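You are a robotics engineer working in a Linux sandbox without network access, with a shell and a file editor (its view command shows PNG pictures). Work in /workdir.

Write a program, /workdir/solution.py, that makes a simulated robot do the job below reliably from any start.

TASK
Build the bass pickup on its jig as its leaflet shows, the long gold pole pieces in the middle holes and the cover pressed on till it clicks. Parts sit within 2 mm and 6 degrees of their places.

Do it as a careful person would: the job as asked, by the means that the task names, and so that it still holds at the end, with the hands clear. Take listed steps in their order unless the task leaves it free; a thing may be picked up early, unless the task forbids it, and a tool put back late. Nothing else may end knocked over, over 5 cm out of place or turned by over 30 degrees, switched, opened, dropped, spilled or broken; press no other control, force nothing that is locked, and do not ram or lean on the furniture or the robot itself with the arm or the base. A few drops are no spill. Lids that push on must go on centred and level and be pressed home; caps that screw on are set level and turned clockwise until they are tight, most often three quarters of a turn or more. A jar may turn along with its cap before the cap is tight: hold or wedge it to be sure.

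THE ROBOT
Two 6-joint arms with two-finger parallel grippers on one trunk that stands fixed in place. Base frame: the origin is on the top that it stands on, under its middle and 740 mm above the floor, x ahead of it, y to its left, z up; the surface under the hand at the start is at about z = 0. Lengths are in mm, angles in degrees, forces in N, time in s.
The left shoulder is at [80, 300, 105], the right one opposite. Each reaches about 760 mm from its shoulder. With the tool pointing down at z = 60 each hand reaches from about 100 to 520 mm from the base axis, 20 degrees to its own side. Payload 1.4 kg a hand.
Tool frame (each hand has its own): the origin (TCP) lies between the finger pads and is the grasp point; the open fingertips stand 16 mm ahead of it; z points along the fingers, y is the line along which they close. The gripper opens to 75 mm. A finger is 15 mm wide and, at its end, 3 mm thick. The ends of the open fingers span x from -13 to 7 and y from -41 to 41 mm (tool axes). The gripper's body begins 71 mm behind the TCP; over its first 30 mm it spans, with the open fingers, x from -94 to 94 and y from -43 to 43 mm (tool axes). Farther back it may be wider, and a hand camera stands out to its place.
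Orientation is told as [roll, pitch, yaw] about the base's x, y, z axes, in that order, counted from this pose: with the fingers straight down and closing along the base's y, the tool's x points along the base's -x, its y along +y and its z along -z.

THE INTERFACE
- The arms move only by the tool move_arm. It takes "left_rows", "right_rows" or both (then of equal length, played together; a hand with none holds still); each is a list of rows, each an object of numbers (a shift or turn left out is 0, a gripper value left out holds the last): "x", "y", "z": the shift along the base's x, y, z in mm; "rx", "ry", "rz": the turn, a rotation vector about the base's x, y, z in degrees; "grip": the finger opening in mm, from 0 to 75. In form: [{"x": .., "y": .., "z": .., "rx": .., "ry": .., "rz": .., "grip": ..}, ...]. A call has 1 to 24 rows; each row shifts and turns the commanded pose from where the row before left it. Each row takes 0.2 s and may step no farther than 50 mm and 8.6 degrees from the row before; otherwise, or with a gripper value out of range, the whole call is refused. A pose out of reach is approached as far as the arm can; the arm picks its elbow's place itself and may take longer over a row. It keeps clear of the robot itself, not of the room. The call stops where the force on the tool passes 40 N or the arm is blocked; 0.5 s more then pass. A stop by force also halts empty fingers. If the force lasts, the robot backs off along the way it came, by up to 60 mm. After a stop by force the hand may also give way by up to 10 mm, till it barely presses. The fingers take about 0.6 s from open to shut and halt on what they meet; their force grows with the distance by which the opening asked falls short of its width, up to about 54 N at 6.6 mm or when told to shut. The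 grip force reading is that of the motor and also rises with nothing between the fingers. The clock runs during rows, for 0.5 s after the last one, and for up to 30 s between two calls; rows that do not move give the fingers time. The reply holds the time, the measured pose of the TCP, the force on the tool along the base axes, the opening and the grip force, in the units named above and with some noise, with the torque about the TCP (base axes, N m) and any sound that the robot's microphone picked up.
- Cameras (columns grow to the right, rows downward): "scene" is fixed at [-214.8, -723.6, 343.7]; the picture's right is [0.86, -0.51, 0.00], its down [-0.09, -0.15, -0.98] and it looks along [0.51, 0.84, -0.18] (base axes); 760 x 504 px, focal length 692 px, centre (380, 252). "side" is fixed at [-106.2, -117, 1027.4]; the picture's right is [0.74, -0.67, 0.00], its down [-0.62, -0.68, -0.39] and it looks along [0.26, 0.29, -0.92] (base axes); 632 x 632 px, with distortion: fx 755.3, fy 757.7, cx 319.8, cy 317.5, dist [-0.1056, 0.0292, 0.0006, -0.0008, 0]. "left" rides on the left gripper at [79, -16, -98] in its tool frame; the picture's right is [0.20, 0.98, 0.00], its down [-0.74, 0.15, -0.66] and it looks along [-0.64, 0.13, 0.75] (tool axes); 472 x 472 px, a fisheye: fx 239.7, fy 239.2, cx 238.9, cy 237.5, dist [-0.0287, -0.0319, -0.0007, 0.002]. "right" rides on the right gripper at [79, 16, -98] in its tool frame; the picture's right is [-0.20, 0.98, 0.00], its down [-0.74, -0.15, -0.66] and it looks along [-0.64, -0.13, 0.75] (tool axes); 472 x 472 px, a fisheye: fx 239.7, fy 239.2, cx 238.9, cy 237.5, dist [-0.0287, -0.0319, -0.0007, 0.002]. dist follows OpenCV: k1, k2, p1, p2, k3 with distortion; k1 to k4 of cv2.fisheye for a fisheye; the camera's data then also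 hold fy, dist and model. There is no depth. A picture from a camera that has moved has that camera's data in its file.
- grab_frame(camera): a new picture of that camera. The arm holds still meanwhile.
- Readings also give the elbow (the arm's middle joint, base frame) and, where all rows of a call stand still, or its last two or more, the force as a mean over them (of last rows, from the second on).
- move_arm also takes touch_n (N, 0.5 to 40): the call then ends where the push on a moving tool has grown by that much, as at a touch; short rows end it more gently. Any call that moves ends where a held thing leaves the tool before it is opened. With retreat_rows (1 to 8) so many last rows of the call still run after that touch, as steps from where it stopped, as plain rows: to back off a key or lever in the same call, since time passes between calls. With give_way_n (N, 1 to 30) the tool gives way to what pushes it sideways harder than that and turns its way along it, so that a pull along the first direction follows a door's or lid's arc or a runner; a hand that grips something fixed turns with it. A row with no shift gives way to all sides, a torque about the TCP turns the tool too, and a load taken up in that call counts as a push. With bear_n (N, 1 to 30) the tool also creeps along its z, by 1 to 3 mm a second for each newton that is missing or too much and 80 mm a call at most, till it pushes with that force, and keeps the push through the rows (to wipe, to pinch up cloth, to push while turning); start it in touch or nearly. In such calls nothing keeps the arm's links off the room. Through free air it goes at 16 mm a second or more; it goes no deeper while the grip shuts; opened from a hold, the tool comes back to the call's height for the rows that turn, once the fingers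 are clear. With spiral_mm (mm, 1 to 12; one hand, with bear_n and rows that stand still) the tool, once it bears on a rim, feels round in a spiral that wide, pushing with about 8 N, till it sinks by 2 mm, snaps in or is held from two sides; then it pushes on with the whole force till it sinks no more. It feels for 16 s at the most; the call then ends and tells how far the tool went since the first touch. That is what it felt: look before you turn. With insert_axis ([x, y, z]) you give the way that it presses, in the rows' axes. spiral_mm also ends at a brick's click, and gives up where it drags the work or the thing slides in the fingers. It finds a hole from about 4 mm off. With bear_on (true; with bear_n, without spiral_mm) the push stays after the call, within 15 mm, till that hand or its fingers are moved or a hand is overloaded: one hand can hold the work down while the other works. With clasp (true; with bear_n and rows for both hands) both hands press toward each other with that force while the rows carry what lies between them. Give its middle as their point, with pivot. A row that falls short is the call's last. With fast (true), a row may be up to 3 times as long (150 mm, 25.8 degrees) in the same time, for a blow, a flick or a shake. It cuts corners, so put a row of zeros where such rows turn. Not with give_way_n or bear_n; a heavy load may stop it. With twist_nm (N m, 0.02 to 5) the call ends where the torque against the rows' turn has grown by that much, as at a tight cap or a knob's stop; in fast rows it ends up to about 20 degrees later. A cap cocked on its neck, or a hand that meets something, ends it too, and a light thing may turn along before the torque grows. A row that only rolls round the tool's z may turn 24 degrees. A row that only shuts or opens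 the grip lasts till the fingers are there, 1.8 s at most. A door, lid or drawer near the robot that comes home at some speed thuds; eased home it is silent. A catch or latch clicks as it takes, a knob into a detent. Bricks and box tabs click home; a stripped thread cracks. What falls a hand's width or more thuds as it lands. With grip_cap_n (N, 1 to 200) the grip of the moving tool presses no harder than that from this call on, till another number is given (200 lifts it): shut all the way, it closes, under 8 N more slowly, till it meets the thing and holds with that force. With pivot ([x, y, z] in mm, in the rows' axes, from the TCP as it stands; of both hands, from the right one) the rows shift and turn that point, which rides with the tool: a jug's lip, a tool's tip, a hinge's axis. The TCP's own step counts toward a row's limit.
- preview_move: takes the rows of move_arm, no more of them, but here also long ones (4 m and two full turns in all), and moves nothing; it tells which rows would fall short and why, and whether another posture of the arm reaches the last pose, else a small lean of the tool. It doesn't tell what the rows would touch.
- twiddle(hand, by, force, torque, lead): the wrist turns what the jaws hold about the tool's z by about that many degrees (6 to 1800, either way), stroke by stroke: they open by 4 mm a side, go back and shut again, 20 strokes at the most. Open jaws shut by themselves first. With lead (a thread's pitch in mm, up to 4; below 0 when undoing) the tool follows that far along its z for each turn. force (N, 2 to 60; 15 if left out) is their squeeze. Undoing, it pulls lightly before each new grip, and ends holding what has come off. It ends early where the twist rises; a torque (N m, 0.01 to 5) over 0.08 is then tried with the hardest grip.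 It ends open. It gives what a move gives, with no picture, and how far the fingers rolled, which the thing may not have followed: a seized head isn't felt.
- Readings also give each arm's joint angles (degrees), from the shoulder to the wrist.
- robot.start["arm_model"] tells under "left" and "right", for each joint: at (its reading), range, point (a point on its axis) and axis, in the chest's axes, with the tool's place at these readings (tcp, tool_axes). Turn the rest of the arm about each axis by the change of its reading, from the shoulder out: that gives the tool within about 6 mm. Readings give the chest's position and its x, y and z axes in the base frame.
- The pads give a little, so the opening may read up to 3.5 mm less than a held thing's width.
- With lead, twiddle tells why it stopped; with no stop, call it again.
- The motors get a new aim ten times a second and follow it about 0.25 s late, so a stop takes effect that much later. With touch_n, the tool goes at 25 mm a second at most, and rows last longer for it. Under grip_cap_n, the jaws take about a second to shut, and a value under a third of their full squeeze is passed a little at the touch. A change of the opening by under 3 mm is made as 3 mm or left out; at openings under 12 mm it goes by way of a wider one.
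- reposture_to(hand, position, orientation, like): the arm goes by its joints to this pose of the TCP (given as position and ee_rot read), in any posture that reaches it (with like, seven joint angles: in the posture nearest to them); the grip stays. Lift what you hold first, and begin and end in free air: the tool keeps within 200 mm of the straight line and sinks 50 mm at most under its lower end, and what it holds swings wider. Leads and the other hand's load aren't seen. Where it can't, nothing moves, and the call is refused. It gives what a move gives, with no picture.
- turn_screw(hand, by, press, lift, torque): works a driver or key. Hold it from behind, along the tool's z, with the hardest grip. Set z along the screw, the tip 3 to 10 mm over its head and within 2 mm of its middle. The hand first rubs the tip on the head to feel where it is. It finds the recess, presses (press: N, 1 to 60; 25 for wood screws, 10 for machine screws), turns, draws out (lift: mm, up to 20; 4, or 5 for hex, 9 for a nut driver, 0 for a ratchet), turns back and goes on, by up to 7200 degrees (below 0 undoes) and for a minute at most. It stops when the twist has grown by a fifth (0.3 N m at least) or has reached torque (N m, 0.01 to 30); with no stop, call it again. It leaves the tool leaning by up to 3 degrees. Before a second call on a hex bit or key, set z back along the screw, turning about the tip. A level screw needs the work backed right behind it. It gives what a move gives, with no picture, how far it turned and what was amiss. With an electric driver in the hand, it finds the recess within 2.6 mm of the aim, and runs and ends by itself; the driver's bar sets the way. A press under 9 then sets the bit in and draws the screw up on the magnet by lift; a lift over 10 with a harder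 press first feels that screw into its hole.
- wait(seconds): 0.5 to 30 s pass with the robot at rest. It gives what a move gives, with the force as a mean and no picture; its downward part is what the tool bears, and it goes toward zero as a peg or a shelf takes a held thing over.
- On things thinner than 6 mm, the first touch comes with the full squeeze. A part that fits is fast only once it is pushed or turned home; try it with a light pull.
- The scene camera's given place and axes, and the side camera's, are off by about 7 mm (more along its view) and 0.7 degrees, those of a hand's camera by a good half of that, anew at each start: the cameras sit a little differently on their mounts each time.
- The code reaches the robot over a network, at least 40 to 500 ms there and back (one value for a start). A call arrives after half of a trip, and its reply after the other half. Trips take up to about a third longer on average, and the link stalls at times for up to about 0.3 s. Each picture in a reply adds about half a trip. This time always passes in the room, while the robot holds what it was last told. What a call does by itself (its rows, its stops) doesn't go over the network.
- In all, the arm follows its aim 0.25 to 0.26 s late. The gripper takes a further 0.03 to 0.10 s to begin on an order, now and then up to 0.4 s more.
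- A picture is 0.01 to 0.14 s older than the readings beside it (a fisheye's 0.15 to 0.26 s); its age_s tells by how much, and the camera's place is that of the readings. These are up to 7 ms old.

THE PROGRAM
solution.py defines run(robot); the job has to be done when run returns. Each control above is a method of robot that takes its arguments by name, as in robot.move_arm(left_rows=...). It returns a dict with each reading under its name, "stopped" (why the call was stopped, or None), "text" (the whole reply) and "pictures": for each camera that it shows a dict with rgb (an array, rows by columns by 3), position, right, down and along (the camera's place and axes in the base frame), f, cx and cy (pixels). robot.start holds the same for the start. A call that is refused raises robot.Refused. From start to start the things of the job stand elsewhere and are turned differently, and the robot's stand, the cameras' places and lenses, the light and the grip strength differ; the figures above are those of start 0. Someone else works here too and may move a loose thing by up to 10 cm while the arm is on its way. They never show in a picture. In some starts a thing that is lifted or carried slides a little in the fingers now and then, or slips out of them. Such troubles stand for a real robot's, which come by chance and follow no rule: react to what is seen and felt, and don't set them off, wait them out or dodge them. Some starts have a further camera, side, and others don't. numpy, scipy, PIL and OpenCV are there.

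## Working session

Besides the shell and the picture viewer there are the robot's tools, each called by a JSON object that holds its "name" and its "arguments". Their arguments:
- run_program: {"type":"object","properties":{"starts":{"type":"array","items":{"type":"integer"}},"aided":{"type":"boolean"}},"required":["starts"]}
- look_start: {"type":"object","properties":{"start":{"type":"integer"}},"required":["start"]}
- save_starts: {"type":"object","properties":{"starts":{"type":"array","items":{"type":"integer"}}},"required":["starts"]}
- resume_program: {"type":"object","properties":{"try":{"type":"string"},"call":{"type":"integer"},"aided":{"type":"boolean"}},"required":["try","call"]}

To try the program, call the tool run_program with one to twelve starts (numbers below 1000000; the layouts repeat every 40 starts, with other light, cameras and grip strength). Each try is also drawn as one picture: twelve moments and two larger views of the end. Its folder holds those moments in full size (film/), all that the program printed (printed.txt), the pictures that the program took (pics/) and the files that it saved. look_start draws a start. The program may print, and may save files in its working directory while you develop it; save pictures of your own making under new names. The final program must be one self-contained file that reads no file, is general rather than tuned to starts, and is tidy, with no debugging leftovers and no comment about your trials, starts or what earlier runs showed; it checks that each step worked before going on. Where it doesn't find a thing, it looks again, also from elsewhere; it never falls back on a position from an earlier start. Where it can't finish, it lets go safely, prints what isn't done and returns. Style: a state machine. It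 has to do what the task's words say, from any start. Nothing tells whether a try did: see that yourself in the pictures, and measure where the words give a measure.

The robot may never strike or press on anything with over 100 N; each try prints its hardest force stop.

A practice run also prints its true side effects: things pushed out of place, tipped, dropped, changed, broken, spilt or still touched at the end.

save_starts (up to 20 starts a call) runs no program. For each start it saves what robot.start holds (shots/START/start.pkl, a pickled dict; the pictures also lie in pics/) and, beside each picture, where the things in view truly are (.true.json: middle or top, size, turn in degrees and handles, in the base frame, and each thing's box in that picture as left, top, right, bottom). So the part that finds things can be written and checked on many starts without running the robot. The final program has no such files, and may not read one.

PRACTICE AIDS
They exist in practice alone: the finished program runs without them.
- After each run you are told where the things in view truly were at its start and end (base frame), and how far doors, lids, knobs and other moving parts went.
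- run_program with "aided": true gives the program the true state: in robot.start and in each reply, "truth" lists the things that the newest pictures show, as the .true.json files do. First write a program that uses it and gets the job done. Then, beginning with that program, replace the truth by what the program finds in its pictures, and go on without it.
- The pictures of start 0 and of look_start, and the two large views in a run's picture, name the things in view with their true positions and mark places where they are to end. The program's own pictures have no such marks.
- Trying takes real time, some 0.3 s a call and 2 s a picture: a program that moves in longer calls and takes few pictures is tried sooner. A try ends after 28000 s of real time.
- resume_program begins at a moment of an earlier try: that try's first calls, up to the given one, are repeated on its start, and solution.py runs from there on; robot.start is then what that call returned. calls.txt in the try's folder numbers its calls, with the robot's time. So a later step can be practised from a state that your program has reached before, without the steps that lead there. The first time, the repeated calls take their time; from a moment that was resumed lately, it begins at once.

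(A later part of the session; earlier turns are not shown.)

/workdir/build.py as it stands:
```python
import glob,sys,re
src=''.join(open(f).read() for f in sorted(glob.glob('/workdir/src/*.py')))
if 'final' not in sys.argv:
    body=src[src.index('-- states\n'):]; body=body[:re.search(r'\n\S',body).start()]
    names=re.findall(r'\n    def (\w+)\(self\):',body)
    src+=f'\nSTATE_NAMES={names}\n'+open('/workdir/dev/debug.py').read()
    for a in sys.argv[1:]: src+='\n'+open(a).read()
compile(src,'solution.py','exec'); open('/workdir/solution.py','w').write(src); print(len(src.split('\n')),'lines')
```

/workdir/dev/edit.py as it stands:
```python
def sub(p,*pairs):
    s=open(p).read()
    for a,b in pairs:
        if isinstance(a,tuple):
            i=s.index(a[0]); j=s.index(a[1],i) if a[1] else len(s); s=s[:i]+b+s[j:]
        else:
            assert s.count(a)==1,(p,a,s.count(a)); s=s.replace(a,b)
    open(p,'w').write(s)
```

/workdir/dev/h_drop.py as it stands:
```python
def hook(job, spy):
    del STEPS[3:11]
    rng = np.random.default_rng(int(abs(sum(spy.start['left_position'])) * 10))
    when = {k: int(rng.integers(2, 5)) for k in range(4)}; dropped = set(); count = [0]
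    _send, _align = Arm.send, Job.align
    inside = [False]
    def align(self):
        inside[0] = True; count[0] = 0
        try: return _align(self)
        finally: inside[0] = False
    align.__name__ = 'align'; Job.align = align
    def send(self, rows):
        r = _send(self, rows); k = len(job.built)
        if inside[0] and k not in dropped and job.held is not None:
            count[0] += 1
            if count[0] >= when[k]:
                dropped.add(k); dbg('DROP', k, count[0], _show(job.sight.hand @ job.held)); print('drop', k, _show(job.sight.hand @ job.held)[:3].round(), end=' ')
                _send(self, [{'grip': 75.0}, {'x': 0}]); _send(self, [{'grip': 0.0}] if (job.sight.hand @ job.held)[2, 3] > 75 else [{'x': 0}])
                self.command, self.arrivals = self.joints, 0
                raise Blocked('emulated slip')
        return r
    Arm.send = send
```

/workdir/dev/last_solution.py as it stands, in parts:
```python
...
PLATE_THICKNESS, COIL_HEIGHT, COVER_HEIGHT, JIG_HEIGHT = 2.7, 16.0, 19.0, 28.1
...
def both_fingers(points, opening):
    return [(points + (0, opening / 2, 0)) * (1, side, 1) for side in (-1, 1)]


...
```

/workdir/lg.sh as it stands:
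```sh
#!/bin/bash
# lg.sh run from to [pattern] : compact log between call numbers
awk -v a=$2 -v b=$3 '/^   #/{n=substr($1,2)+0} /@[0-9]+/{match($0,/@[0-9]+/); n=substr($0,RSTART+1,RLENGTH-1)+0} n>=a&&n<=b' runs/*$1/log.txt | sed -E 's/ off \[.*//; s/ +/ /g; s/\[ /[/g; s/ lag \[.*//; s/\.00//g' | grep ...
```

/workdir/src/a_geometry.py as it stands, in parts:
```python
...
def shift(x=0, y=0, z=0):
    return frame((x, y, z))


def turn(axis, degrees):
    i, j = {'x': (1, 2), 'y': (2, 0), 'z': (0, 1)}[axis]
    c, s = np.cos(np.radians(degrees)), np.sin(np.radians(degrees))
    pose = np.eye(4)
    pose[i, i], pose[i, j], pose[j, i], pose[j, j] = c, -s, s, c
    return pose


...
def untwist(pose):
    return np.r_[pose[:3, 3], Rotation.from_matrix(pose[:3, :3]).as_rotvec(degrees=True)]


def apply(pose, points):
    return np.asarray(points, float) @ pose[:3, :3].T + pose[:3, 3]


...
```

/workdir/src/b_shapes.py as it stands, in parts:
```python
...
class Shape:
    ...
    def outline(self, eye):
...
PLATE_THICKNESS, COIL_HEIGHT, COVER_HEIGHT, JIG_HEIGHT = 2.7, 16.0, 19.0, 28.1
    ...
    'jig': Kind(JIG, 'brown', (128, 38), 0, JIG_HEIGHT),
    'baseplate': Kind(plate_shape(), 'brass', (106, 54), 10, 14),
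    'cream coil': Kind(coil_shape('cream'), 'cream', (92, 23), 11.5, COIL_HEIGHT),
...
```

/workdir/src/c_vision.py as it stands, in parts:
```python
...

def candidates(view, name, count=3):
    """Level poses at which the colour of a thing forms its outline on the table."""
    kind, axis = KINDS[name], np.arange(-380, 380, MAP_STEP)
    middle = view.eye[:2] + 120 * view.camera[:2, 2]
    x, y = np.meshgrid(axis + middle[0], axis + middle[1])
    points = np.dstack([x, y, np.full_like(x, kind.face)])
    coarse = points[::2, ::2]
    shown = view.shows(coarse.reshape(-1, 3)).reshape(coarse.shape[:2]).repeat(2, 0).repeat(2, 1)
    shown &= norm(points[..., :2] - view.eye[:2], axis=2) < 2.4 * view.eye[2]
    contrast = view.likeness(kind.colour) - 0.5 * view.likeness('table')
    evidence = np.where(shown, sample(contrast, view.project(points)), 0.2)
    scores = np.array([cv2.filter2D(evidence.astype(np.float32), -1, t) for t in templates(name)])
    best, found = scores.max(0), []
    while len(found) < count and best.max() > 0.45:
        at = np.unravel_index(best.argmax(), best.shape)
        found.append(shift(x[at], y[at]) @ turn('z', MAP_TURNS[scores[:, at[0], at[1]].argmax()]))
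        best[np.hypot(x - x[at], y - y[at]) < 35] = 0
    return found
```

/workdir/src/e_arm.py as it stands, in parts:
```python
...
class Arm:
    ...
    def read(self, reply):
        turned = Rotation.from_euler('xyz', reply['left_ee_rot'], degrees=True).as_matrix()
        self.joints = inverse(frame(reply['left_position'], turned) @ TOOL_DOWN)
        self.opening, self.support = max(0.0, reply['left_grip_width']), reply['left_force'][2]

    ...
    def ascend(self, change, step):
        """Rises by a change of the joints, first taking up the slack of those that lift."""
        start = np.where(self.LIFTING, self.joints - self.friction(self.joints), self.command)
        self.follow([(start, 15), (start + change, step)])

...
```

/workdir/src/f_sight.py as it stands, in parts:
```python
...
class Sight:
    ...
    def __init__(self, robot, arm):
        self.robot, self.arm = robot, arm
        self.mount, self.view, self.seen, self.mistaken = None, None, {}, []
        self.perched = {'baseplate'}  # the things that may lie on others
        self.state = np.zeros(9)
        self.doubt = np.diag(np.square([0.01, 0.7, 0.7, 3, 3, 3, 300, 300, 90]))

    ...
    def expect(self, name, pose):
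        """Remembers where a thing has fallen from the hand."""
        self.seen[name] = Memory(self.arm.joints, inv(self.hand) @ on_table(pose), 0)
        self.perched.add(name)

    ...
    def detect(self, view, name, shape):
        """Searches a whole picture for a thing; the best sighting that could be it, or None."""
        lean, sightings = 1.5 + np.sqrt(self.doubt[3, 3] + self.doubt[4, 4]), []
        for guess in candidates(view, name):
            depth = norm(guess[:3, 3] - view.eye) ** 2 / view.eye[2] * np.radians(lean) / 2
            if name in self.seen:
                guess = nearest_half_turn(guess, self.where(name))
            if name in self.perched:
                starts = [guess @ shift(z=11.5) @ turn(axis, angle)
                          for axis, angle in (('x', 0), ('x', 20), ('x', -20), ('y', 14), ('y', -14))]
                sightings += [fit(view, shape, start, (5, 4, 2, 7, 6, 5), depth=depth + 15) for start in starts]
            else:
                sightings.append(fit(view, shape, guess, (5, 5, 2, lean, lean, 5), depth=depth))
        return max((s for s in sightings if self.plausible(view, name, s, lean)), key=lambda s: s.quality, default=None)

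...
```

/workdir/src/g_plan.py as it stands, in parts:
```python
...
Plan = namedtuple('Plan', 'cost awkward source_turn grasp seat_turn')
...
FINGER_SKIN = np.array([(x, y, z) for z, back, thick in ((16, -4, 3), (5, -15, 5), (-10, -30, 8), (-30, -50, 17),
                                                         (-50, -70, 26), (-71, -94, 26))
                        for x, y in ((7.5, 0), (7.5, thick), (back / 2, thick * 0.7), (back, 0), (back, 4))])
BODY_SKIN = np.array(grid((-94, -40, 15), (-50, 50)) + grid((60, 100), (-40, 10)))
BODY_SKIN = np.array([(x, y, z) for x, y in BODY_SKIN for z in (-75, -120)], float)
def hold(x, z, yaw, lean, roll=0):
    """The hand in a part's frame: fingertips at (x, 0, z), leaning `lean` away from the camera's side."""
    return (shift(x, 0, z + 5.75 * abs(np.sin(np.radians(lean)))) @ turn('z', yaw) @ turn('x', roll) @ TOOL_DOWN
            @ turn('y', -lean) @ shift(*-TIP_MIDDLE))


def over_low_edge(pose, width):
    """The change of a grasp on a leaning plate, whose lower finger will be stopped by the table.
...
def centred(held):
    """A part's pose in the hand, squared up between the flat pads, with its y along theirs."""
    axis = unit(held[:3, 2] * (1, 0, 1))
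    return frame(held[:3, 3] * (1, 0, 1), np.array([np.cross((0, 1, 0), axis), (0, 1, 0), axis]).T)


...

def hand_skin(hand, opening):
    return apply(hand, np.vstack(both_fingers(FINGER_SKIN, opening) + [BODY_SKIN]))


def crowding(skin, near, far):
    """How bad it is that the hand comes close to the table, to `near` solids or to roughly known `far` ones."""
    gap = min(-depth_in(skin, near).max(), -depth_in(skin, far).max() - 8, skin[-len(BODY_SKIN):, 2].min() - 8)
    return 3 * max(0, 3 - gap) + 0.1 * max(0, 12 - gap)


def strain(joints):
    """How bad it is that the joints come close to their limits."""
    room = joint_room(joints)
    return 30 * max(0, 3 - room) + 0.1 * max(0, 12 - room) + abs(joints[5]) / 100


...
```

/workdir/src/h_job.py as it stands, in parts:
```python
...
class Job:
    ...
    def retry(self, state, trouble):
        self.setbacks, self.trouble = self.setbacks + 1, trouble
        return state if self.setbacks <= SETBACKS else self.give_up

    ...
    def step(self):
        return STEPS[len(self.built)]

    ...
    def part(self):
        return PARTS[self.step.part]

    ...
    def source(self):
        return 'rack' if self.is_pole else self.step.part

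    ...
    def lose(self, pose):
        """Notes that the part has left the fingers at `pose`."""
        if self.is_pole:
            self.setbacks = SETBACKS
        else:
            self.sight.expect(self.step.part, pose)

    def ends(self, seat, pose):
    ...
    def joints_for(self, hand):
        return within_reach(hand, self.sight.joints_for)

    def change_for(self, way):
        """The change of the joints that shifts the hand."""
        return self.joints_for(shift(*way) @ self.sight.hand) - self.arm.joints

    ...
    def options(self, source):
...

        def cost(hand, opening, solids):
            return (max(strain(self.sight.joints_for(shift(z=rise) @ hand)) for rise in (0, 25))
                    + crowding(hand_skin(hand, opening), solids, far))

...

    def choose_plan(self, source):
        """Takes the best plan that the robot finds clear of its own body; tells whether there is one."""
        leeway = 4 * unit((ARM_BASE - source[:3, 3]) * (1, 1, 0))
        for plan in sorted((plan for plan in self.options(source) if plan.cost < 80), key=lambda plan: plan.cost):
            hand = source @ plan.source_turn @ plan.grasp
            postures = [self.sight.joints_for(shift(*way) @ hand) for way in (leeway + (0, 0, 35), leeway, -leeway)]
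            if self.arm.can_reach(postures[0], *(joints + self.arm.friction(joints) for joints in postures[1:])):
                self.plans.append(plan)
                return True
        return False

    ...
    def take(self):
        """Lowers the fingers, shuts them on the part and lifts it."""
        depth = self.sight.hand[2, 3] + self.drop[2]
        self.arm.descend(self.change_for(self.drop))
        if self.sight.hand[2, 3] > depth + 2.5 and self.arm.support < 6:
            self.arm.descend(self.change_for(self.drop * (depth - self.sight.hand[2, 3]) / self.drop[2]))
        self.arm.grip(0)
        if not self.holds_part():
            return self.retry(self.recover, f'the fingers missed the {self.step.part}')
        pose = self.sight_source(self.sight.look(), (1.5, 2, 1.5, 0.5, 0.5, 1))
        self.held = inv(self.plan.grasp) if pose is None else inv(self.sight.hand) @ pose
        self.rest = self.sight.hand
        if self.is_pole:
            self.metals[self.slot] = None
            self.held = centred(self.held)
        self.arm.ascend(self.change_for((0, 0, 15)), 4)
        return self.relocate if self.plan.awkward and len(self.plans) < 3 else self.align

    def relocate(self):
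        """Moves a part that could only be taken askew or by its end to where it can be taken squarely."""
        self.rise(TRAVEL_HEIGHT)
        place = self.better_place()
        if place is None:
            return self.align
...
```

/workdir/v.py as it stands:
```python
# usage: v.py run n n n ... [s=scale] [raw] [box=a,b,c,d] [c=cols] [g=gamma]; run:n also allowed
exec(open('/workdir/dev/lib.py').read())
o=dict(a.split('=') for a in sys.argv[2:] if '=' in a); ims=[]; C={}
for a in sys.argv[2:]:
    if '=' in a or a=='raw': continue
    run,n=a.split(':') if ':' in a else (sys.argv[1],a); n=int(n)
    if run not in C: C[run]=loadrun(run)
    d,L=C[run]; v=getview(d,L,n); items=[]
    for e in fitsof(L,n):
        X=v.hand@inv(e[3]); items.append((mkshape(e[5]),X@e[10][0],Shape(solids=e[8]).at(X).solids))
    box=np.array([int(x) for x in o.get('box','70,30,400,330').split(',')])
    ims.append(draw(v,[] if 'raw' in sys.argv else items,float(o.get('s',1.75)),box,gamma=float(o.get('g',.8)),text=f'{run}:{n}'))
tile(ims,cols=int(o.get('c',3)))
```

```bash
cd /workdir && ./lg.sh 038_start212 28 56; echo; ./lg.sh 023_start15 255 270
```

```text
 #28 t74 move n2 [258.0, 95.9, 54.9] F [0.6, 2.5, 1.8] g 75.1 0.0 
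 #29 t75 move n1 [257.9, 95.9, 54.8] F [1.0, 2.3, 1.9] g 75.1 0.0 
 arrive q [51 10 109 59 89 -41] miss [-0.14 0.36 -0.22 -0.30 -0.10 -0.40]
RETRY 0 the arm was stopped (emulated slip)
STATE recover 0
 #30 t77 move n2 [257.7, 96.3, 53.7] F [0.3, 1.1, 2.3] g 67.0 0.0 
 #31 t79 move n8 [255.1, 100.5, 87.0] F [0.1, 0.2, -3.3] g 67.0 0.1 
STATE check 0
 #32 t80 move n2 [254.9, 100.3, 87.3] F [1.6, 0.0, -3.6] g 75.1 0.1 
 fit@33 sight_jig d [-1.44 0.41 2.37 -0.25 -0.38 -0.08] sup 0.88 col 0.57 seen 0.77
 fit@33 <genexpr> d [0.08 -0.29 1.64 -0.42 -1.72 0.45] sup 0.25 col 0.65 seen 1
 fit@33 <genexpr> d [-0.15 0.03 -0.96 -0.39 0.20 0.95] sup 0.24 col 0.65 seen 1
RETRY 0 the baseplate was not seen on its seat
STATE search 0
STATE inspect 0
 #34 t82 move n3 [251.4, 104.0, 89.0] F [0.0, 1.3, -4.8] g 75.1 0.1 
 #35 t86 move n21 [256.4, 104.5, 99.0] F [0.7, 0.7, 3.9] g 75.1 0.0 
 arrive q [45 4 103 65 90 -2] miss [-0.09 1.09 0.87 -0.50 0.37 0.17]
 detect@36 baseplate [260.03 104.84 28.09 -1.02 -0.46 -90.68] sup 0.92 col 1 seen 0.97 d186
 detect@36 cream coil [402.63 244.06 -1.98 -0.13 -0.44 115.13] sup 1 col 1 seen 1 d306
 detect@36 cover [385.16 107.70 -0.73 0.48 0.47 84.66] sup 1 col 1 seen 0.51 d284
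STATE approach 0
 #37 t91 move n2 [256.1, 104.7, 98.0] F [0.0, 1.2, 2.4] g 67.0 0.0 
 >plan after 1 ('cost 6.0', False, array([0, -0, -5]), array([0, 0, -0]))
 #39 t96 move n21 [266.5, 95.2, 65.7] F [-0.1, 1.3, 3.3] g 67.0 0.2 
 arrive q [50 10 106 61 89 -42] miss [-0 0.27 -0.20 0.22 -0.09 0.24]
 fit@40 sight_source d [-0.55 0.87 0.62 1.03 0.47 -0.02] sup 0.85 col 0.97 seen 1
 >approach error [0.48 1.04 10.99 -1.29 0.30 0.27]
 #41 t99 move n12 [266.4, 95.7, 53.8] F [1.7, 1.1, 3.1] g 67.0 0.1 
 arrive q [50 11 109 58 90 -42] miss [0.07 0.04 0.18 -0.06 -0.09 -0.06]
 fit@42 sight_source d [0.19 -0.31 -0.65 -0.16 -0.60 -0.05] sup 0.84 col 0.92 seen 1
 >approach error [-0.09 0.68 -0.32 -0.02 -0.68 -0.08]
STATE take 0
 #43 t102 move n7 [267.1, 94.9, 41.9] F [0.8, 0.5, 3.2] g 67.0 0.0 
 #44 t108 move n2 [265.3, 95.4, 41.4] F [0.5, 1.0, 5.0] g 54.8 59.1 
 fit@45 sight_source d [-0.79 -1.21 0.35 -0.02 0.24 0.28] sup 0.81 col 0.69 seen 0.92
 #46 t110 move n7 [265.0, 96.5, 43.5] F [-2.4, 5.8, -18.9] g 54.8 59.0 
STATE align 0
 #47 t112 move n6 [266.3, 95.3, 47.7] F [2.6, -2.7, 1.6] g 54.8 0.2 stopped in row 6 (left hand): the force on the tool passed its limit at 42 N (the readings are from af
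RETRY 0 the arm was stopped (stopped in row 6 (left hand): the force on the tool passed its limit at 42 N (the readings are from after the stop); the commanded pose is no
STATE recover 0
 #48 t114 move n9 [263.6, 99.1, 90.9] F [0.5, -0.4, -3.9] g 54.4 0.2 stops so far: 1, the hardest at 42 N
STATE set_down 0
 #49 t118 move n14 [265.0, 96.9, 50.9] F [0.6, 1.1, 3.0] g 54.4 0.0 stops so far: 1, the hardest at 42 N
 arrive q [50 11 108 59 89 -42] miss [0.18 -0.08 1.23 -1.25 0.58 0.07]
 #50 t119 move n4 [265.5, 96.4, 47.4] F [1.2, -0.5, 3.3] g 54.4 0.0 stops so far: 1, the hardest at 42 N
 #51 t121 move n4 [265.4, 96.4, 45.6] F [2.3, -1.5, 7.6] g 54.4 0.1 stops so far: 1, the hardest at 42 N
 #52 t123 move n2 [268.0, 96.1, 46.4] F [-0.4, 0.7, 1.3] g 66.6 0.1 stops so far: 1, the hardest at 42 N
STATE inspect 0
 #53 t125 move n7 [267.8, 97.1, 96.1] F [0.7, 0.7, -4.1] g 66.6 0.0 stops so far: 1, the hardest at 42 N
 #54 t130 move n22 [270.0, 99.9, 107.3] F [2.1, 0.0, 2.7] g 74.4 0.2 stops so far: 1, the hardest at 42 N
 arrive q [44 7 100 65 90 -2] miss [-0.05 -0.32 0.36 -0.44 -0.14 -0.14]
 detect@55 baseplate [259.48 105.45 27.98 -0.39 -0.75 -90.53] sup 0.94 col 1 seen 0.98 d185
 detect@55 cream coil [402.78 244.32 -0.89 -0.48 -0.33 115.10] sup 1 col 1 seen 1 d302
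 detect@55 cover [385.77 108.06 -0.24 0.24 0.36 84.84] sup 0.99 col 1 seen 0.65 d279
STATE approach 0
 #56 t134 move n2 [269.7, 99.9, 106.6] F [1.0, 0.6, 2.5] g 66.6 0.0 stops so far: 1, the hardest at 42 N
 >plan after 1 ('cost 6.9', False, array([0, -0, -4]), array([0, 10, 0]))

 #255 t452 move n2 [189.7, -115.4, 62.2] F [1.2, 0.2, 3.1] g 22.5 0.1 
 arrive q [72 46 53 77 90 4] miss [-0.07 0.64 -0.50 0.16 -0.16 -0.10]
 fit@256 sight_source d [-0.19 0.18 0.42 -0.33 -0.05 -0] sup 0.84 col 1 seen 0.89
 >approach error [1.07 -0.46 7.75 -0.53 -0.90 -0.02]
 #257 t457 move n18 [188.7, -115.2, 55.9] F [0.9, -0.9, 3.7] g 22.5 0.1 
 arrive q [73 45 57 73 91 4] miss [0.02 -0.22 0.07 -0.14 -0.08 -0.11]
 fit@258 sight_source d [0.28 0.09 0.04 0.07 -0.05 -0.01] sup 0.88 col 1 seen 0.83
 >approach error [0.66 0.11 1.15 -0.01 0.27 -0.11]
STATE take 8
 #259 t460 move n8 [188.4, -114.8, 38.7] F [1.5, -1.0, 3.5] g 22.5 0.0 
 #260 t461 move n2 [188.7, -114.6, 38.5] F [0.0, 1.0, 3.8] g 7.8 58.7 
 fit@261 sight_source d [0.05 -0.11 -0.14 0.01 -0.07 0.03] sup 0.89 col 1 seen 0.65
 #262 t463 move n8 [188.1, -112.8, 54.5] F [-0.1, 1.2, -4.2] g 7.8 58.7 
STATE align 8
 #263 t465 move n6 [187.7, -110.4, 109.5] F [-1.4, 5.6, -4.5] g 9.2 0.6 
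 #264 t470 move n20 [264.5, 86.3, 89.7] F [0.9, 0.9, 3.5] g 7.8 58.5 
 arrive q [52 9 102 64 90 -37] miss [-0.20 -0.14 -0.07 0.13 -0.20 0.12]
 fit@265 sight_held d [-0.09 0 -0.25 0 -0.09 -0] sup 0.86 col 1 seen 0.38
 fit@265 sight_jig d [-0.29 1.36 -0.83 0.09 0.05 -0.06] sup 0.84 col 0.86 seen 0.81
 fit@265 sight_jig d [0.04 -0.07 0 0 0 -0.06] sup 1 col 1 seen 0.43
 >align error [-0.29 -1.20 9.44 -0.29 -1.20 9.44 0.38]
 #266 t473 move n13 [265.8, 85.4, 80.3] F [1.2, 1.1, 3.2] g 7.8 58.8 
 arrive q [52 10 104 62 90 -37] miss [0.12 0.14 -0.15 0.10 0.15 -0.16]
 fit@267 sight_held d [0.24 -0 0.54 -0 0.28 0] sup 0.63 col 1 seen 0.35
 fit@267 sight_jig d [-0.32 0.78 -0.45 -0 0.04 0.01] sup 0.82 col 0.86 seen 0.79
 fit@267 sight_jig d [0.06 -0.02 0 0 0 -0.07] sup 1 col 1 seen 0.39
 >align error [0.50 0.36 0.57 0.50 0.36 0.57 0.45]
 #268 t477 move n13 [264.1, 87.4, 78.3] F [1.2, 1.8, 2.8] g 7.8 58.1 
 arrive q [51 9 104 62 90 -37] miss [0.11 -0.01 0.40 -0.05 0.15 0.37]
 fit@269 sight_held d [-0.07 -0.01 -0.11 0 0.14 0] sup 0.68 col 1 seen 0.35
 fit@269 sight_jig d [-0.22 0.67 -0.26 -0.05 0.03 -0.01] sup 0.82 col 0.88 seen 0.79
 fit@269 sight_jig d [-0 -0 0 0 0 -0.01] sup 0.96 col 1 seen 0.33
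 >align error [-1.56 -1.61 -1.48 -1.56 -1.61 -1.48 0.49]
 #270 t481 move n13 [265.8, 85.4, 80.4] F [1.2, 1.0, 3.9] g 7.8 59.0 
 arrive q [51 9 104 62 90 -38] miss [0.01 -0.10 -0.02 -0.08 -0.15 -0.27]
```

```bash
cd /workdir && python v.py 038_start212 34 41 44 && echo ok
```

```text
Traceback (most recent call last):
  File "/workdir/v.py", line 8, in <module>
    d,L=C[run]; v=getview(d,L,n); items=[]
                  ~~~~~~~^^^^^^^
  File "<string>", line 34, in getview
ValueError: 34 is not in list
```

```bash
cd /workdir && cp -r src src_before_fall && python - <<'E'
exec(open('dev/edit.py').read())
sub('src/b_shapes.py',("(106, 54), 10, 14)","(106, 54), 10, PLATE_THICKNESS)"))
sub('src/c_vision.py',
("def candidates(view, name, count=3):\n    \"\"\"Level poses at which the colour of a thing forms its outline on the table.\"\"\"",
 "def candidates(view, name, height, count=3):\n    \"\"\"Level poses, at a height over the table, at which the colour of a thing forms its outline.\"\"\""),
("np.full_like(x, kind.face)","np.full_like(x, height + kind.face)"),
("shift(x[at], y[at]) @","shift(x[at], y[at], height) @"))
sub('src/f_sight.py',
("self.perched = {'baseplate'}  # the things that may lie on others","self.perches = {'baseplate': [11.5]}  # the heights at which things may lie on others"),
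("self.perched.add(name)","self.perches[name] = [8, 35]"),
("        for guess in candidates(view, name):\n","        for guess in (guess for z in self.perches.get(name, [0]) for guess in candidates(view, name, z)):\n"),
("if name in self.perched:\n                starts = [guess @ shift(z=11.5) @ turn(axis, angle)","if name in self.perches:\n                starts = [guess @ turn(axis, angle)"),
("name in self.perched\n","name in self.perches\n"))
sub('src/h_job.py',
("""        if self.is_pole:
            self.metals[self.slot] = None
            self.held = centred(self.held)
        self.arm.ascend(self.change_for((0, 0, 15)), 4)
""","""        self.arm.ascend(self.change_for((0, 0, 15)), 4)
        if self.arm.support < -12:
            self.held = None
            return self.retry(self.recover, f'the {self.step.part} did not come up')
        if self.is_pole:
            self.metals[self.slot] = None
            self.held = centred(self.held)
"""))
E
grep -n "perched" src/*.py; grep -h "detect@.*baseplate" runs/03[0-7]*/log.txt | awk '{print $0}' | sed -E 's/\[ +/[/' | awk '{print $5,$6,$7}' | sort -n | awk 'NR%12==0' | tr '\n' ';'
```

```text
src/f_sight.py:154:        place, perched = found.pose[:3, 3], name in self.perches
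src/f_sight.py:156:        height = place[2] - (np.clip(place[2], 0, 55) if perched else 0)
src/f_sight.py:158:            return perched and found.quality > 0.7 and found.colour > 0.55 and distance < 250 and height < 5
src/f_sight.py:165:                and tilt_of(found.pose) < 3 * lean + (32 if perched else 4))
0.76 0.42 -0.62;10.06 9.79 6.38;14.87 -0.36 -1.61;
```

```bash
cd /workdir && python - <<'E'
exec(open('dev/edit.py').read())
sub('src/g_plan.py',
("""def hand_skin(hand, opening):
    return apply(hand, np.vstack(both_fingers(FINGER_SKIN, opening) + [BODY_SKIN]))
""","""def hand_skin(hand, *openings):
    fingers = [finger for opening in openings for finger in both_fingers(FINGER_SKIN, opening)]
    return apply(hand, np.vstack(fingers + [BODY_SKIN]))
"""))
sub('src/h_job.py',
(("        def cost(hand, opening, solids):","    def choose_plan"),
'''        on_jig = self.step.part == 'baseplate' and source[2, 3] > JIG_HEIGHT - 4
        shallows = (0, 5.3) if on_jig else (0,)

        def cost(hand, solids, *openings):
            return (max(strain(self.sight.joints_for(shift(z=rise) @ hand)) for rise in (0, 25))
                    + crowding(hand_skin(hand, *openings), solids, far))

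        for offset, lean, roll, shallow in itertools.product(part.offsets, range(-20, 41, 5), part.rolls, shallows):
            grasp = hold(offset, part.tips + shallow, 0, lean, roll)
            awkward = 'coil' in self.step.part and (roll != 0 or abs(offset) > 15)
            drawback = abs(lean) / 10 + abs(roll) / 3 + shallow / 2 + 3 * awkward
            seat_turns = turns[::6] if self.is_pole else turns
            placings = [cost(seat @ seat_turn @ grasp, built, part.width) for seat_turn in seat_turns]
            for source_turn in turns:
                pose = source @ source_turn
                taking = over_low_edge(pose, part.width) @ grasp if self.step.part == 'baseplate' else grasp
                failures = sum(norm(untwist(inv(plan.source_turn @ plan.grasp) @ source_turn @ taking)) < 9
                               for plan in self.plans)
                yield Plan(cost(pose @ taking, near, part.width, part.width + 13) + min(placings)
                           + drawback + self.drawback(pose, offset) + 2 * failures,
                           awkward, source_turn, taking, seat_turns[np.argmin(placings)])

'''))
E
sed -n '/def options/,/def choose_plan/p' src/h_job.py; python build.py dev/h_drop.py
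```

```text
    def options(self, source):
        """All plans for the part that lies at `source`, judged at both ends of the carry."""
        part, (near, built, far) = self.part, self.obstacles()
        seat = self.sight.where('jig') @ self.seat @ shift(z=self.step.release)
        turns = [turn('z', yaw) for yaw in range(0, 360, 15 if self.is_pole else 180)]

        on_jig = self.step.part == 'baseplate' and source[2, 3] > JIG_HEIGHT - 4
        shallows = (0, 5.3) if on_jig else (0,)

        def cost(hand, solids, *openings):
            return (max(strain(self.sight.joints_for(shift(z=rise) @ hand)) for rise in (0, 25))
                    + crowding(hand_skin(hand, *openings), solids, far))

        for offset, lean, roll, shallow in itertools.product(part.offsets, range(-20, 41, 5), part.rolls, shallows):
            grasp = hold(offset, part.tips + shallow, 0, lean, roll)
            awkward = 'coil' in self.step.part and (roll != 0 or abs(offset) > 15)
            drawback = abs(lean) / 10 + abs(roll) / 3 + shallow / 2 + 3 * awkward
            seat_turns = turns[::6] if self.is_pole else turns
            placings = [cost(seat @ seat_turn @ grasp, built, part.width) for seat_turn in seat_turns]
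            for source_turn in turns:
                pose = source @ source_turn
                taking = over_low_edge(pose, part.width) @ grasp if self.step.part == 'baseplate' else grasp
                failures = sum(norm(untwist(inv(plan.source_turn @ plan.grasp) @ source_turn @ taking)) < 9
                               for plan in self.plans)
                yield Plan(cost(pose @ taking, near, part.width, part.width + 13) + min(placings)
                           + drawback + self.drawback(pose, offset) + 2 * failures,
                           awkward, source_turn, taking, seat_turns[np.argmin(placings)])

    def choose_plan(self, source):
1571 lines
```

{"name": "run_program", "arguments": {"starts": [212,213,219,218,221,222]}}

```text
start 212: the program ran to its end; ended at 292 s after 166 calls; force stops 0; side effects: none; picture: runs/039_start212/film.png
truly, at the start (base frame, mm): brass baseplate middle [380.0, 278.0, 22.0], turned 155.0 degrees; black coil middle [87.0, 153.0, 8.0], turned -178.0 degrees; cream coil middle [412.0, 248.0, 8.0], turned -65.0 degrees; short silver pole piece middle [269.0, -84.0, 16.0], turned -57.0 degrees; long gold pole piece middle [313.0, -6.0, 17.0], turned -57.0 degrees; long gold pole piece middle [212.0, -71.0, 17.0], turned -57.0 degrees; short silver pole piece middle [302.0, -63.0, 16.0], turned -57.0 degrees; short silver pole piece middle [279.0, -27.0, 16.0], turned -57.0 degrees; long gold pole piece middle [235.0, -106.0, 17.0], turned -57.0 degrees; long gold pole piece middle [336.0, -41.0, 17.0], turned -57.0 degrees; short silver pole piece middle [246.0, -49.0, 16.0], turned -57.0 degrees; blue pickup cover middle [396.0, 112.0, 9.0], turned -95.0 degrees; cream pickup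 ring middle [385.0, -292.0, 18.0], turned -90.0 degrees; ribbed parts board middle [430.0, -250.0, 7.0], turned -90.0 degrees; cream pickup ring middle [385.0, -208.0, 18.0], turned -90.0 degrees; white pickguard middle [481.0, -248.0, 16.0], turned -90.0 degrees
truly, at the end (base frame, mm): brass baseplate middle [260.0, 110.0, 35.0], turned 90.0 degrees; black coil middle [248.0, 110.0, 39.0], turned 90.0 degrees; cream coil middle [272.0, 110.0, 39.0], turned -90.0 degrees; short silver pole piece middle [269.0, -84.0, 16.0], turned -57.0 degrees; long gold pole piece middle [313.0, -6.0, 17.0], turned -57.0 degrees; long gold pole piece middle [212.0, -71.0, 17.0], turned -57.0 degrees; short silver pole piece middle [302.0, -63.0, 16.0], turned -57.0 degrees; short silver pole piece middle [279.0, -27.0, 16.0], turned -57.0 degrees; long gold pole piece middle [235.0, -106.0, 17.0], turned -57.0 degrees; long gold pole piece middle [336.0, -41.0, 17.0], turned -57.0 degrees; short silver pole piece middle [246.0, -49.0, 16.0], turned -57.0 degrees; blue pickup cover middle [260.0, 110.0, 40.0], turned -91.0 degrees; cream pickup ring middle [385.0, -292.0, 18.0], turned -90.0 degrees; preamp battery middle [275.0, -325.0, 9.0], turned 0.0 degrees; black pickup middle [275.0, -260.0, 10.0], turned -90.0 degrees; ribbed parts board middle [430.0, -250.0, 7.0], turned -90.0 degrees
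drop 0 [ 251.00  107.00   44.00] drop 1 [ 261.00  109.00   46.00] drop 2 [ 237.00  109.00   53.00] drop 3 [ 249.00  111.00   52.00] built 4 calls 166 sim 292 real 321 click 1 ['0:topped (emulated slip)', '1:topped (emulated slip)', '2:topped (emulated slip)', '2:k coil did not go down', '2:k coil did not go down', '2:k coil did not go down', '2:k coil did not go down', '3:topped (emulated slip)']

start 213: the program ran to its end; ended at 536 s after 198 calls; force stops 0; side effects: none; picture: runs/039_start213/film.png
truly, at the start (base frame, mm): brass baseplate middle [176.0, 175.0, 7.0], turned 89.0 degrees; black coil middle [330.0, 498.0, 8.0], turned -12.0 degrees; cream coil middle [113.0, 424.0, 8.0], turned -3.0 degrees; short silver pole piece middle [322.0, 117.0, 16.0], turned -76.0 degrees; long gold pole piece middle [390.0, 176.0, 17.0], turned -76.0 degrees; long gold pole piece middle [274.0, 148.0, 17.0], turned -76.0 degrees; short silver pole piece middle [361.0, 126.0, 16.0], turned -76.0 degrees; short silver pole piece middle [351.0, 167.0, 16.0], turned -76.0 degrees; long gold pole piece middle [284.0, 107.0, 17.0], turned -76.0 degrees; long gold pole piece middle [400.0, 136.0, 17.0], turned -76.0 degrees; short silver pole piece middle [313.0, 158.0, 16.0], turned -76.0 degrees; blue pickup cover middle [395.0, 303.0, 9.0], turned -76.0 degrees; bass pickup leaflet middle [584.0, 293.0, 133.0], turned -93.0 degrees; pole piece holder middle [337.0, 142.0, 6.0], turned -76.0 degrees; cream pickup ring middle [385.0, -92.0, 18.0], turned -90.0 degrees; preamp battery middle [275.0, -125.0, 9.0], turned 0.0 degrees
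truly, at the end (base frame, mm): brass baseplate middle [260.0, 310.0, 35.0], turned -90.0 degrees; black coil middle [330.0, 498.0, 8.0], turned -12.0 degrees; cream coil middle [261.0, 310.0, 42.0], turned 90.0 degrees; short silver pole piece middle [322.0, 117.0, 16.0], turned -76.0 degrees; long gold pole piece middle [390.0, 176.0, 17.0], turned -76.0 degrees; long gold pole piece middle [274.0, 148.0, 17.0], turned -76.0 degrees; short silver pole piece middle [361.0, 126.0, 16.0], turned -76.0 degrees; short silver pole piece middle [351.0, 167.0, 16.0], turned -76.0 degrees; long gold pole piece middle [284.0, 107.0, 17.0], turned -76.0 degrees; long gold pole piece middle [400.0, 136.0, 17.0], turned -76.0 degrees; short silver pole piece middle [313.0, 158.0, 16.0], turned -76.0 degrees; blue pickup cover middle [395.0, 303.0, 9.0], turned -76.0 degrees; white pickguard middle [481.0, -48.0, 16.0], turned -90.0 degrees; ribbed parts board middle [430.0, -50.0, 7.0], turned -90.0 degrees; cream pickup ring middle [385.0, -92.0, 18.0], turned -90.0 degrees; knurled cap nut middle [551.0, -95.0, 8.0], turned -90.0 degrees
drop 0 [ 247.00  311.00   35.00] drop 1 [ 259.00  309.00   54.00] Stopped because the fingers did not get over the cream coil.
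Not done: cream coil, black coil, cover
built 1 calls 198 sim 536 real 439 click 0 ['0:topped (emulated slip)', '1:topped (emulated slip)', '1:s not seen on its seat', '1:et over the cream coil', '1:et over the cream coil', '1:where it had been seen', '1:where it had been seen', '1:where it had been seen']

start 219: the program ran to its end; ended at 231 s after 127 calls; force stops 0; side effects: none; picture: runs/039_start219/film.png
truly, at the start (base frame, mm): brass baseplate middle [417.0, 342.0, 16.0], turned -85.0 degrees; black coil middle [434.0, 427.0, 8.0], turned 93.0 degrees; cream coil middle [349.0, 366.0, 8.0], turned 142.0 degrees; short silver pole piece middle [281.0, 25.0, 16.0], turned -63.0 degrees; long gold pole piece middle [333.0, 99.0, 17.0], turned -63.0 degrees; long gold pole piece middle [226.0, 45.0, 17.0], turned -63.0 degrees; short silver pole piece middle [316.0, 43.0, 16.0], turned -63.0 degrees; short silver pole piece middle [297.0, 81.0, 16.0], turned -63.0 degrees; long gold pole piece middle [245.0, 7.0, 17.0], turned -63.0 degrees; long gold pole piece middle [352.0, 61.0, 17.0], turned -63.0 degrees; short silver pole piece middle [262.0, 63.0, 16.0], turned -63.0 degrees; blue pickup cover middle [417.0, 208.0, 9.0], turned -83.0 degrees; cream pickup ring middle [385.0, -192.0, 18.0], turned -90.0 degrees; preamp battery middle [275.0, -225.0, 9.0], turned 0.0 degrees; ribbed parts board middle [430.0, -150.0, 7.0], turned -90.0 degrees; white pickguard middle [481.0, -148.0, 16.0], turned -90.0 degrees
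truly, at the end (base frame, mm): brass baseplate middle [260.0, 210.0, 35.0], turned 90.0 degrees; black coil middle [248.0, 210.0, 39.0], turned -90.0 degrees; cream coil middle [272.0, 210.0, 39.0], turned 90.0 degrees; short silver pole piece middle [281.0, 25.0, 16.0], turned -63.0 degrees; long gold pole piece middle [333.0, 99.0, 17.0], turned -63.0 degrees; long gold pole piece middle [226.0, 45.0, 17.0], turned -63.0 degrees; short silver pole piece middle [316.0, 43.0, 16.0], turned -63.0 degrees; short silver pole piece middle [297.0, 81.0, 16.0], turned -63.0 degrees; long gold pole piece middle [245.0, 7.0, 17.0], turned -63.0 degrees; long gold pole piece middle [352.0, 61.0, 17.0], turned -63.0 degrees; short silver pole piece middle [262.0, 63.0, 16.0], turned -63.0 degrees; blue pickup cover middle [260.0, 210.0, 40.0], turned -91.0 degrees; preamp battery middle [275.0, -225.0, 9.0], turned 0.0 degrees; cream pickup ring middle [385.0, -192.0, 18.0], turned -90.0 degrees; baseplate rest middle [235.0, 378.0, 8.0], turned -90.0 degrees; pole piece holder middle [289.0, 53.0, 6.0], turned -63.0 degrees
drop 0 [ 263.00  210.00   40.00] drop 1 [ 277.00  208.00   45.00] drop 2 [ 252.00  210.00   55.00] drop 3 [ 265.00  209.00   61.00] built 4 calls 127 sim 231 real 266 click 1 ['0:topped (emulated slip)', '1:topped (emulated slip)', '2:topped (emulated slip)', '3:topped (emulated slip)', '3: cover did not go down']

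start 218: the program ran to its end; ended at 349 s after 405 calls; force stops 0; side effects: none; picture: runs/039_start218/film.png
truly, at the start (base frame, mm): brass baseplate middle [274.0, 219.0, 23.0], turned 50.0 degrees; black coil middle [300.0, 246.0, 8.0], turned -60.0 degrees; cream coil middle [52.0, 138.0, 8.0], turned -171.0 degrees; short silver pole piece middle [169.0, -76.0, 16.0], turned -122.0 degrees; long gold pole piece middle [260.0, -83.0, 17.0], turned -122.0 degrees; long gold pole piece middle [158.0, -19.0, 17.0], turned -122.0 degrees; short silver pole piece middle [203.0, -97.0, 16.0], turned -122.0 degrees; short silver pole piece middle [226.0, -61.0, 16.0], turned -122.0 degrees; long gold pole piece middle [135.0, -55.0, 17.0], turned -122.0 degrees; long gold pole piece middle [237.0, -118.0, 17.0], turned -122.0 degrees; short silver pole piece middle [192.0, -40.0, 16.0], turned -122.0 degrees; blue pickup cover middle [318.0, 99.0, 9.0], turned -81.0 degrees; white pickguard middle [431.0, -248.0, 16.0], turned -90.0 degrees; cream pickup ring middle [335.0, -292.0, 18.0], turned -90.0 degrees; ribbed parts board middle [380.0, -250.0, 7.0], turned -90.0 degrees; cream pickup ring middle [335.0, -208.0, 18.0], turned -90.0 degrees
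truly, at the end (base frame, mm): brass baseplate middle [210.0, 111.0, 35.0], turned 90.0 degrees; black coil middle [198.0, 110.0, 39.0], turned -90.0 degrees; cream coil middle [222.0, 110.0, 39.0], turned -90.0 degrees; short silver pole piece middle [169.0, -76.0, 16.0], turned -122.0 degrees; long gold pole piece middle [260.0, -83.0, 17.0], turned -122.0 degrees; long gold pole piece middle [158.0, -19.0, 17.0], turned -122.0 degrees; short silver pole piece middle [203.0, -97.0, 16.0], turned -122.0 degrees; short silver pole piece middle [226.0, -61.0, 16.0], turned -122.0 degrees; long gold pole piece middle [135.0, -55.0, 17.0], turned -122.0 degrees; long gold pole piece middle [237.0, -118.0, 17.0], turned -122.0 degrees; short silver pole piece middle [192.0, -40.0, 16.0], turned -122.0 degrees; blue pickup cover middle [210.0, 110.0, 40.0], turned -90.0 degrees; cream pickup ring middle [335.0, -292.0, 18.0], turned -90.0 degrees; ribbed parts board middle [380.0, -250.0, 7.0], turned -90.0 degrees; white pickguard middle [431.0, -248.0, 16.0], turned -90.0 degrees; preamp battery middle [225.0, -325.0, 9.0], turned 0.0 degrees
drop 0 [ 234.00  108.00   38.00] drop 2 [ 225.00  109.00   54.00] drop 3 [ 236.00  111.00   52.00] built 4 calls 405 sim 349 real 383 click 1 ['0: now the measured one)', '0:topped (emulated slip)', '0:s not seen on its seat', '2:topped (emulated slip)', '3:topped (emulated slip)', '3: cover did not go down']

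start 221: the program ran to its end; ended at 252 s after 143 calls; force stops 0; side effects: none; picture: runs/039_start221/film.png
truly, at the start (base frame, mm): brass baseplate middle [370.0, 349.0, 22.0], turned -55.0 degrees; black coil middle [123.0, 117.0, 8.0], turned 6.0 degrees; cream coil middle [377.0, 363.0, 8.0], turned 149.0 degrees; short silver pole piece middle [220.0, -33.0, 16.0], turned -103.0 degrees; long gold pole piece middle [308.0, -11.0, 17.0], turned -103.0 degrees; long gold pole piece middle [191.0, 17.0, 17.0], turned -103.0 degrees; short silver pole piece middle [259.0, -43.0, 16.0], turned -103.0 degrees; short silver pole piece middle [269.0, -2.0, 16.0], turned -103.0 degrees; long gold pole piece middle [182.0, -24.0, 17.0], turned -103.0 degrees; long gold pole piece middle [298.0, -52.0, 17.0], turned -103.0 degrees; short silver pole piece middle [230.0, 8.0, 16.0], turned -103.0 degrees; blue pickup cover middle [402.0, 105.0, 9.0], turned -125.0 degrees; cream pickup ring middle [385.0, -242.0, 18.0], turned -90.0 degrees; ribbed parts board middle [430.0, -200.0, 7.0], turned -90.0 degrees; white pickguard middle [481.0, -198.0, 16.0], turned -90.0 degrees; preamp battery middle [275.0, -275.0, 9.0], turned 0.0 degrees
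truly, at the end (base frame, mm): brass baseplate middle [260.0, 160.0, 35.0], turned -90.0 degrees; black coil middle [248.0, 160.0, 39.0], turned 90.0 degrees; cream coil middle [273.0, 160.0, 39.0], turned 90.0 degrees; short silver pole piece middle [220.0, -33.0, 16.0], turned -103.0 degrees; long gold pole piece middle [308.0, -11.0, 17.0], turned -103.0 degrees; long gold pole piece middle [191.0, 17.0, 17.0], turned -103.0 degrees; short silver pole piece middle [259.0, -43.0, 16.0], turned -103.0 degrees; short silver pole piece middle [269.0, -2.0, 16.0], turned -103.0 degrees; long gold pole piece middle [182.0, -24.0, 17.0], turned -103.0 degrees; long gold pole piece middle [298.0, -52.0, 17.0], turned -103.0 degrees; short silver pole piece middle [230.0, 8.0, 16.0], turned -103.0 degrees; blue pickup cover middle [260.0, 160.0, 40.0], turned 90.0 degrees; cream pickup ring middle [385.0, -242.0, 18.0], turned -90.0 degrees; preamp battery middle [275.0, -275.0, 9.0], turned 0.0 degrees; baseplate rest middle [235.0, 328.0, 8.0], turned -90.0 degrees; black pickup middle [275.0, -210.0, 10.0], turned -90.0 degrees
drop 0 [ 260.00  157.00   38.00] drop 1 [ 273.00  156.00   47.00] drop 3 [ 259.00  160.00   51.00] built 4 calls 143 sim 252 real 255 click 1 ['0:topped (emulated slip)', '1:topped (emulated slip)', '2: now the measured one)', '3:topped (emulated slip)', '3: cover did not go down']

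start 222: the program ran to its end; ended at 284 s after 149 calls; force stops 0; side effects: none; picture: runs/039_start222/film.png
truly, at the start (base frame, mm): brass baseplate middle [364.0, 394.0, 20.0], turned -22.0 degrees; black coil middle [72.0, 523.0, 8.0], turned -100.0 degrees; cream coil middle [425.0, 578.0, 8.0], turned 38.0 degrees; short silver pole piece middle [182.0, 227.0, 16.0], turned -110.0 degrees; long gold pole piece middle [272.0, 240.0, 17.0], turned -110.0 degrees; long gold pole piece middle [159.0, 280.0, 17.0], turned -110.0 degrees; short silver pole piece middle [220.0, 214.0, 16.0], turned -110.0 degrees; short silver pole piece middle [234.0, 253.0, 16.0], turned -110.0 degrees; long gold pole piece middle [145.0, 241.0, 17.0], turned -110.0 degrees; long gold pole piece middle [258.0, 200.0, 17.0], turned -110.0 degrees; short silver pole piece middle [197.0, 267.0, 16.0], turned -110.0 degrees; blue pickup cover middle [374.0, 457.0, 9.0], turned -105.0 degrees; cream pickup ring middle [385.0, 92.0, 18.0], turned -90.0 degrees; pole piece holder middle [208.0, 240.0, 6.0], turned -110.0 degrees; guitar body leaflet middle [643.0, -275.0, 183.0], turned -90.0 degrees; bass pickup leaflet middle [594.0, 443.0, 133.0], turned -93.0 degrees
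truly, at the end (base frame, mm): brass baseplate middle [260.0, 410.0, 35.0], turned 90.0 degrees; black coil middle [249.0, 410.0, 39.0], turned -90.0 degrees; cream coil middle [273.0, 410.0, 39.0], turned 90.0 degrees; short silver pole piece middle [182.0, 227.0, 16.0], turned -110.0 degrees; long gold pole piece middle [272.0, 240.0, 17.0], turned -110.0 degrees; long gold pole piece middle [159.0, 280.0, 17.0], turned -110.0 degrees; short silver pole piece middle [220.0, 214.0, 16.0], turned -110.0 degrees; short silver pole piece middle [234.0, 253.0, 16.0], turned -110.0 degrees; long gold pole piece middle [145.0, 241.0, 17.0], turned -110.0 degrees; long gold pole piece middle [258.0, 200.0, 17.0], turned -110.0 degrees; short silver pole piece middle [197.0, 267.0, 16.0], turned -110.0 degrees; blue pickup cover middle [260.0, 410.0, 40.0], turned -90.0 degrees; baseplate rest middle [235.0, 578.0, 8.0], turned -90.0 degrees; pole piece holder middle [208.0, 240.0, 6.0], turned -110.0 degrees; guitar bridge middle [280.0, -540.0, 8.0], turned -90.0 degrees; guitar body leaflet middle [643.0, -275.0, 183.0], turned -90.0 degrees
drop 0 [ 273.00  406.00   44.00] drop 1 [ 287.00  407.00   45.00] drop 3 [ 275.00  407.00   51.00] built 4 calls 149 sim 284 real 315 click 1 ['0:topped (emulated slip)', '0:s not seen on its seat', '1:topped (emulated slip)', '3:topped (emulated slip)', '3: cover did not go down']
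```

```bash
cd /workdir && for r in 039_start218 039_start221; do grep -n "RETRY\|plan after" runs/$r/log.txt | cut -c1-260; grep "stopped in" runs/$r/log.txt | grep "#" | cut -c1-330; done
```

```text
38:    >plan after 1 ('cost 1.3', False, array([ 0.00, -0.00, -5.00]), array([ 0.00, -0.00, -0.00]))
54:RETRY 0 the arm was stopped (stopped in row 6 (left hand): the held thing left the tool; the commanded pose is now the measured one)
66:    >plan after 1 ('cost 2.3', False, array([ 0.00,  2.00, -6.00]), array([-4.00,  5.00, -0.00]))
102:RETRY 0 the arm was stopped (emulated slip)
111:RETRY 0 the baseplate was not seen on its seat
123:    >plan after 1 ('cost 6.7', False, array([ 0.00,  3.00, -6.00]), array([-4.00, 10.00, -1.00]))
188:    >plan after 239 ('cost 14.3', True, array([ 30.00,   0.00,  10.00]), array([  0.00,  15.00,   0.00]))
248:    >plan after 1 ('cost 4.8', False, array([  0.00,   0.00,  10.00]), array([ 0.00, -0.00,  0.00]))
271:RETRY 2 the arm was stopped (emulated slip)
289:    >plan after 1 ('cost 5.4', False, array([ 0.00,  0.00,  9.00]), array([ 0.00, -0.00,  0.00]))
319:RETRY 3 the arm was stopped (emulated slip)
329:RETRY 3 the cover did not go down
   #25 t59 move n6  [272.8, 225.2, 97.8] F [1.7, 0.6, -0.3] g 0.0 45.8 stopped in row 6 (left hand): the held thing left the tool; the commanded pose is now the measured one stopped in row 6 (left hand): the held thing left the tool; the commanded pose is now the measured one
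39:    >plan after 1 ('cost 1.4', False, array([ 0.00,  2.00, -7.00]), array([-4.00, -0.00,  0.00]))
68:RETRY 0 the arm was stopped (emulated slip)
90:    >plan after 1 ('cost 5.7', False, array([ 0.00,  0.00,  9.00]), array([ 0.00, -5.00,  0.00]))
120:RETRY 1 the arm was stopped (emulated slip)
138:    >plan after 1 ('cost 5.1', False, array([  0.00,   0.00,  10.00]), array([ 0.00, -0.00,  0.00]))
154:RETRY 2 the arm was stopped (stopped in row 6 (left hand): the held thing left the tool; the commanded pose is now the measured one)
164:    >plan after 1 ('cost 4.9', False, array([  0.00,   0.00,  10.00]), array([ 0.00, -0.00,  0.00]))
221:    >plan after 1 ('cost 5.3', False, array([ 0.00,  0.00,  9.00]), array([ 0.00, -0.00,  0.00]))
253:RETRY 3 the arm was stopped (emulated slip)
263:RETRY 3 the cover did not go down
   #76 t142 move n6  [120.1, 117.2, 97.2] F [-0.2, -1.1, 0.3] g 0.0 43.6 stopped in row 6 (left hand): the held thing left the tool; the commanded pose is now the measured one stopped in row 6 (left hand): the held thing left the tool; the commanded pose is now the measured one
```

```bash
cd /workdir && ls shots/301 shots/301/pics; python -c "
import json
d=json.load(open('shots/301/pics/000_scene.true.json'))
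print(json.dumps(d)[:1500])"; ls start0 start0/pics; ls | head -50
```

```text
shots/301:
pics
start.pkl

shots/301/pics:
000_left.json
000_left.png
000_left.true.json
000_right.json
000_right.png
000_right.true.json
000_scene.json
000_scene.png
000_scene.true.json
000_side.json
000_side.png
000_side.true.json
{"time_s": 0.0, "things": [{"name": "brass baseplate", "centre": [370.0, 349.0, 22.0], "size": [124.0, 54.0, 14.0], "yaw": -55.0, "tilt": 21, "foot_top_z": [-2.0, 47.0], "box": [221, 389, 324, 447]}, {"name": "black coil", "centre": [123.0, 117.0, 8.0], "size": [92.0, 23.0, 16.0], "yaw": 6.0, "tilt": 0, "foot_top_z": [0.0, 16.0], "box": [434, 271, 503, 298]}, {"name": "cream coil", "centre": [377.0, 363.0, 8.0], "size": [92.0, 23.0, 16.0], "yaw": 149.0, "tilt": 0, "foot_top_z": [0.0, 16.0], "box": [221, 412, 311, 461]}, {"name": "short silver pole piece", "centre": [220.0, -33.0, 16.0], "size": [10.0, 10.0, 20.0], "yaw": -103.0, "tilt": 0, "foot_top_z": [6.0, 26.0], "box": [375, 226, 382, 238]}, {"name": "long gold pole piece", "centre": [308.0, -11.0, 17.0], "size": [10.0, 10.0, 22.0], "yaw": -103.0, "tilt": 0, "foot_top_z": [6.0, 28.0], "box": [316, 236, 323, 249]}, {"name": "long gold pole piece", "centre": [191.0, 17.0, 17.0], "size": [10.0, 10.0, 22.0], "yaw": -103.0, "tilt": 0, "foot_top_z": [6.0, 28.0], "box": [400, 239, 407, 252]}, {"name": "short silver pole piece", "centre": [259.0, -43.0, 16.0], "size": [10.0, 10.0, 20.0], "yaw": -103.0, "tilt": 0, "foot_top_z": [6.0, 26.0], "box": [348, 226, 355, 237]}, {"name": "short silver pole piece", "centre": [269.0, -2.0, 16.0], "size": [10.0, 10.0, 20.0], "yaw": -103.0, "tilt": 0, "foot_top_z": [6.0, 26.0], "box": [344, 238, 351, 250]}, {"name": "long gold pole piece", "centre": [182.0, -24.0, 17.0], "size": [10.0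, 10.0, 2
start0:
pics

start0/pics:
000_left.json
000_left.png
000_right.json
000_right.png
000_scene.json
000_scene.png
000_side.json
000_side.png
build.py
dev
lg.sh
lst.py
pics
runs
shots
solution.py
src
src_before_fall
start0
v.py
```

{"name": "look_start", "arguments": {"start": 517}}

```text
time_s: 0.0
left_position: [399.0, 292.3, 115.6]
left_ee_rot: [-1.3, -0.1, 0.6]
left_force: [-0.4, 0.1, -0.2]
left_torque: [0.02, -0.03, 0.01]
left_grip_width: 74.9
left_gripper_force: 0.0
left_joint angles: [0.5, 24.8, 0.0, 76.4, 78.7, 88.7, 1.2]
left_elbow: [190.9, 299.0, 345.0]
right_position: [398.8, -292.6, 122.2]
right_ee_rot: [1.0, 0.6, -0.4]
right_force: [0.0, 0.3, -0.2]
right_torque: [-0.01, -0.04, 0.03]
right_grip_width: 74.9
right_gripper_force: 0.0
right_joint angles: [0.6, 25.6, 0.0, 73.9, 81.1, 89.0, 1.0]
right_elbow: [194.1, -299.1, 343.0]
chest position: [-0.0, 0.1, 104.9]
chest axes: [[1.0, 0.0, 0.0], [0.0, 1.0, 0.0], [0.0, 0.0, 1.0]]
pictures: runs/040_start517/pics/000_scene.png, runs/040_start517/pics/000_right.png, runs/040_start517/pics/000_left.png, runs/040_start517/pics/000_side.png
```

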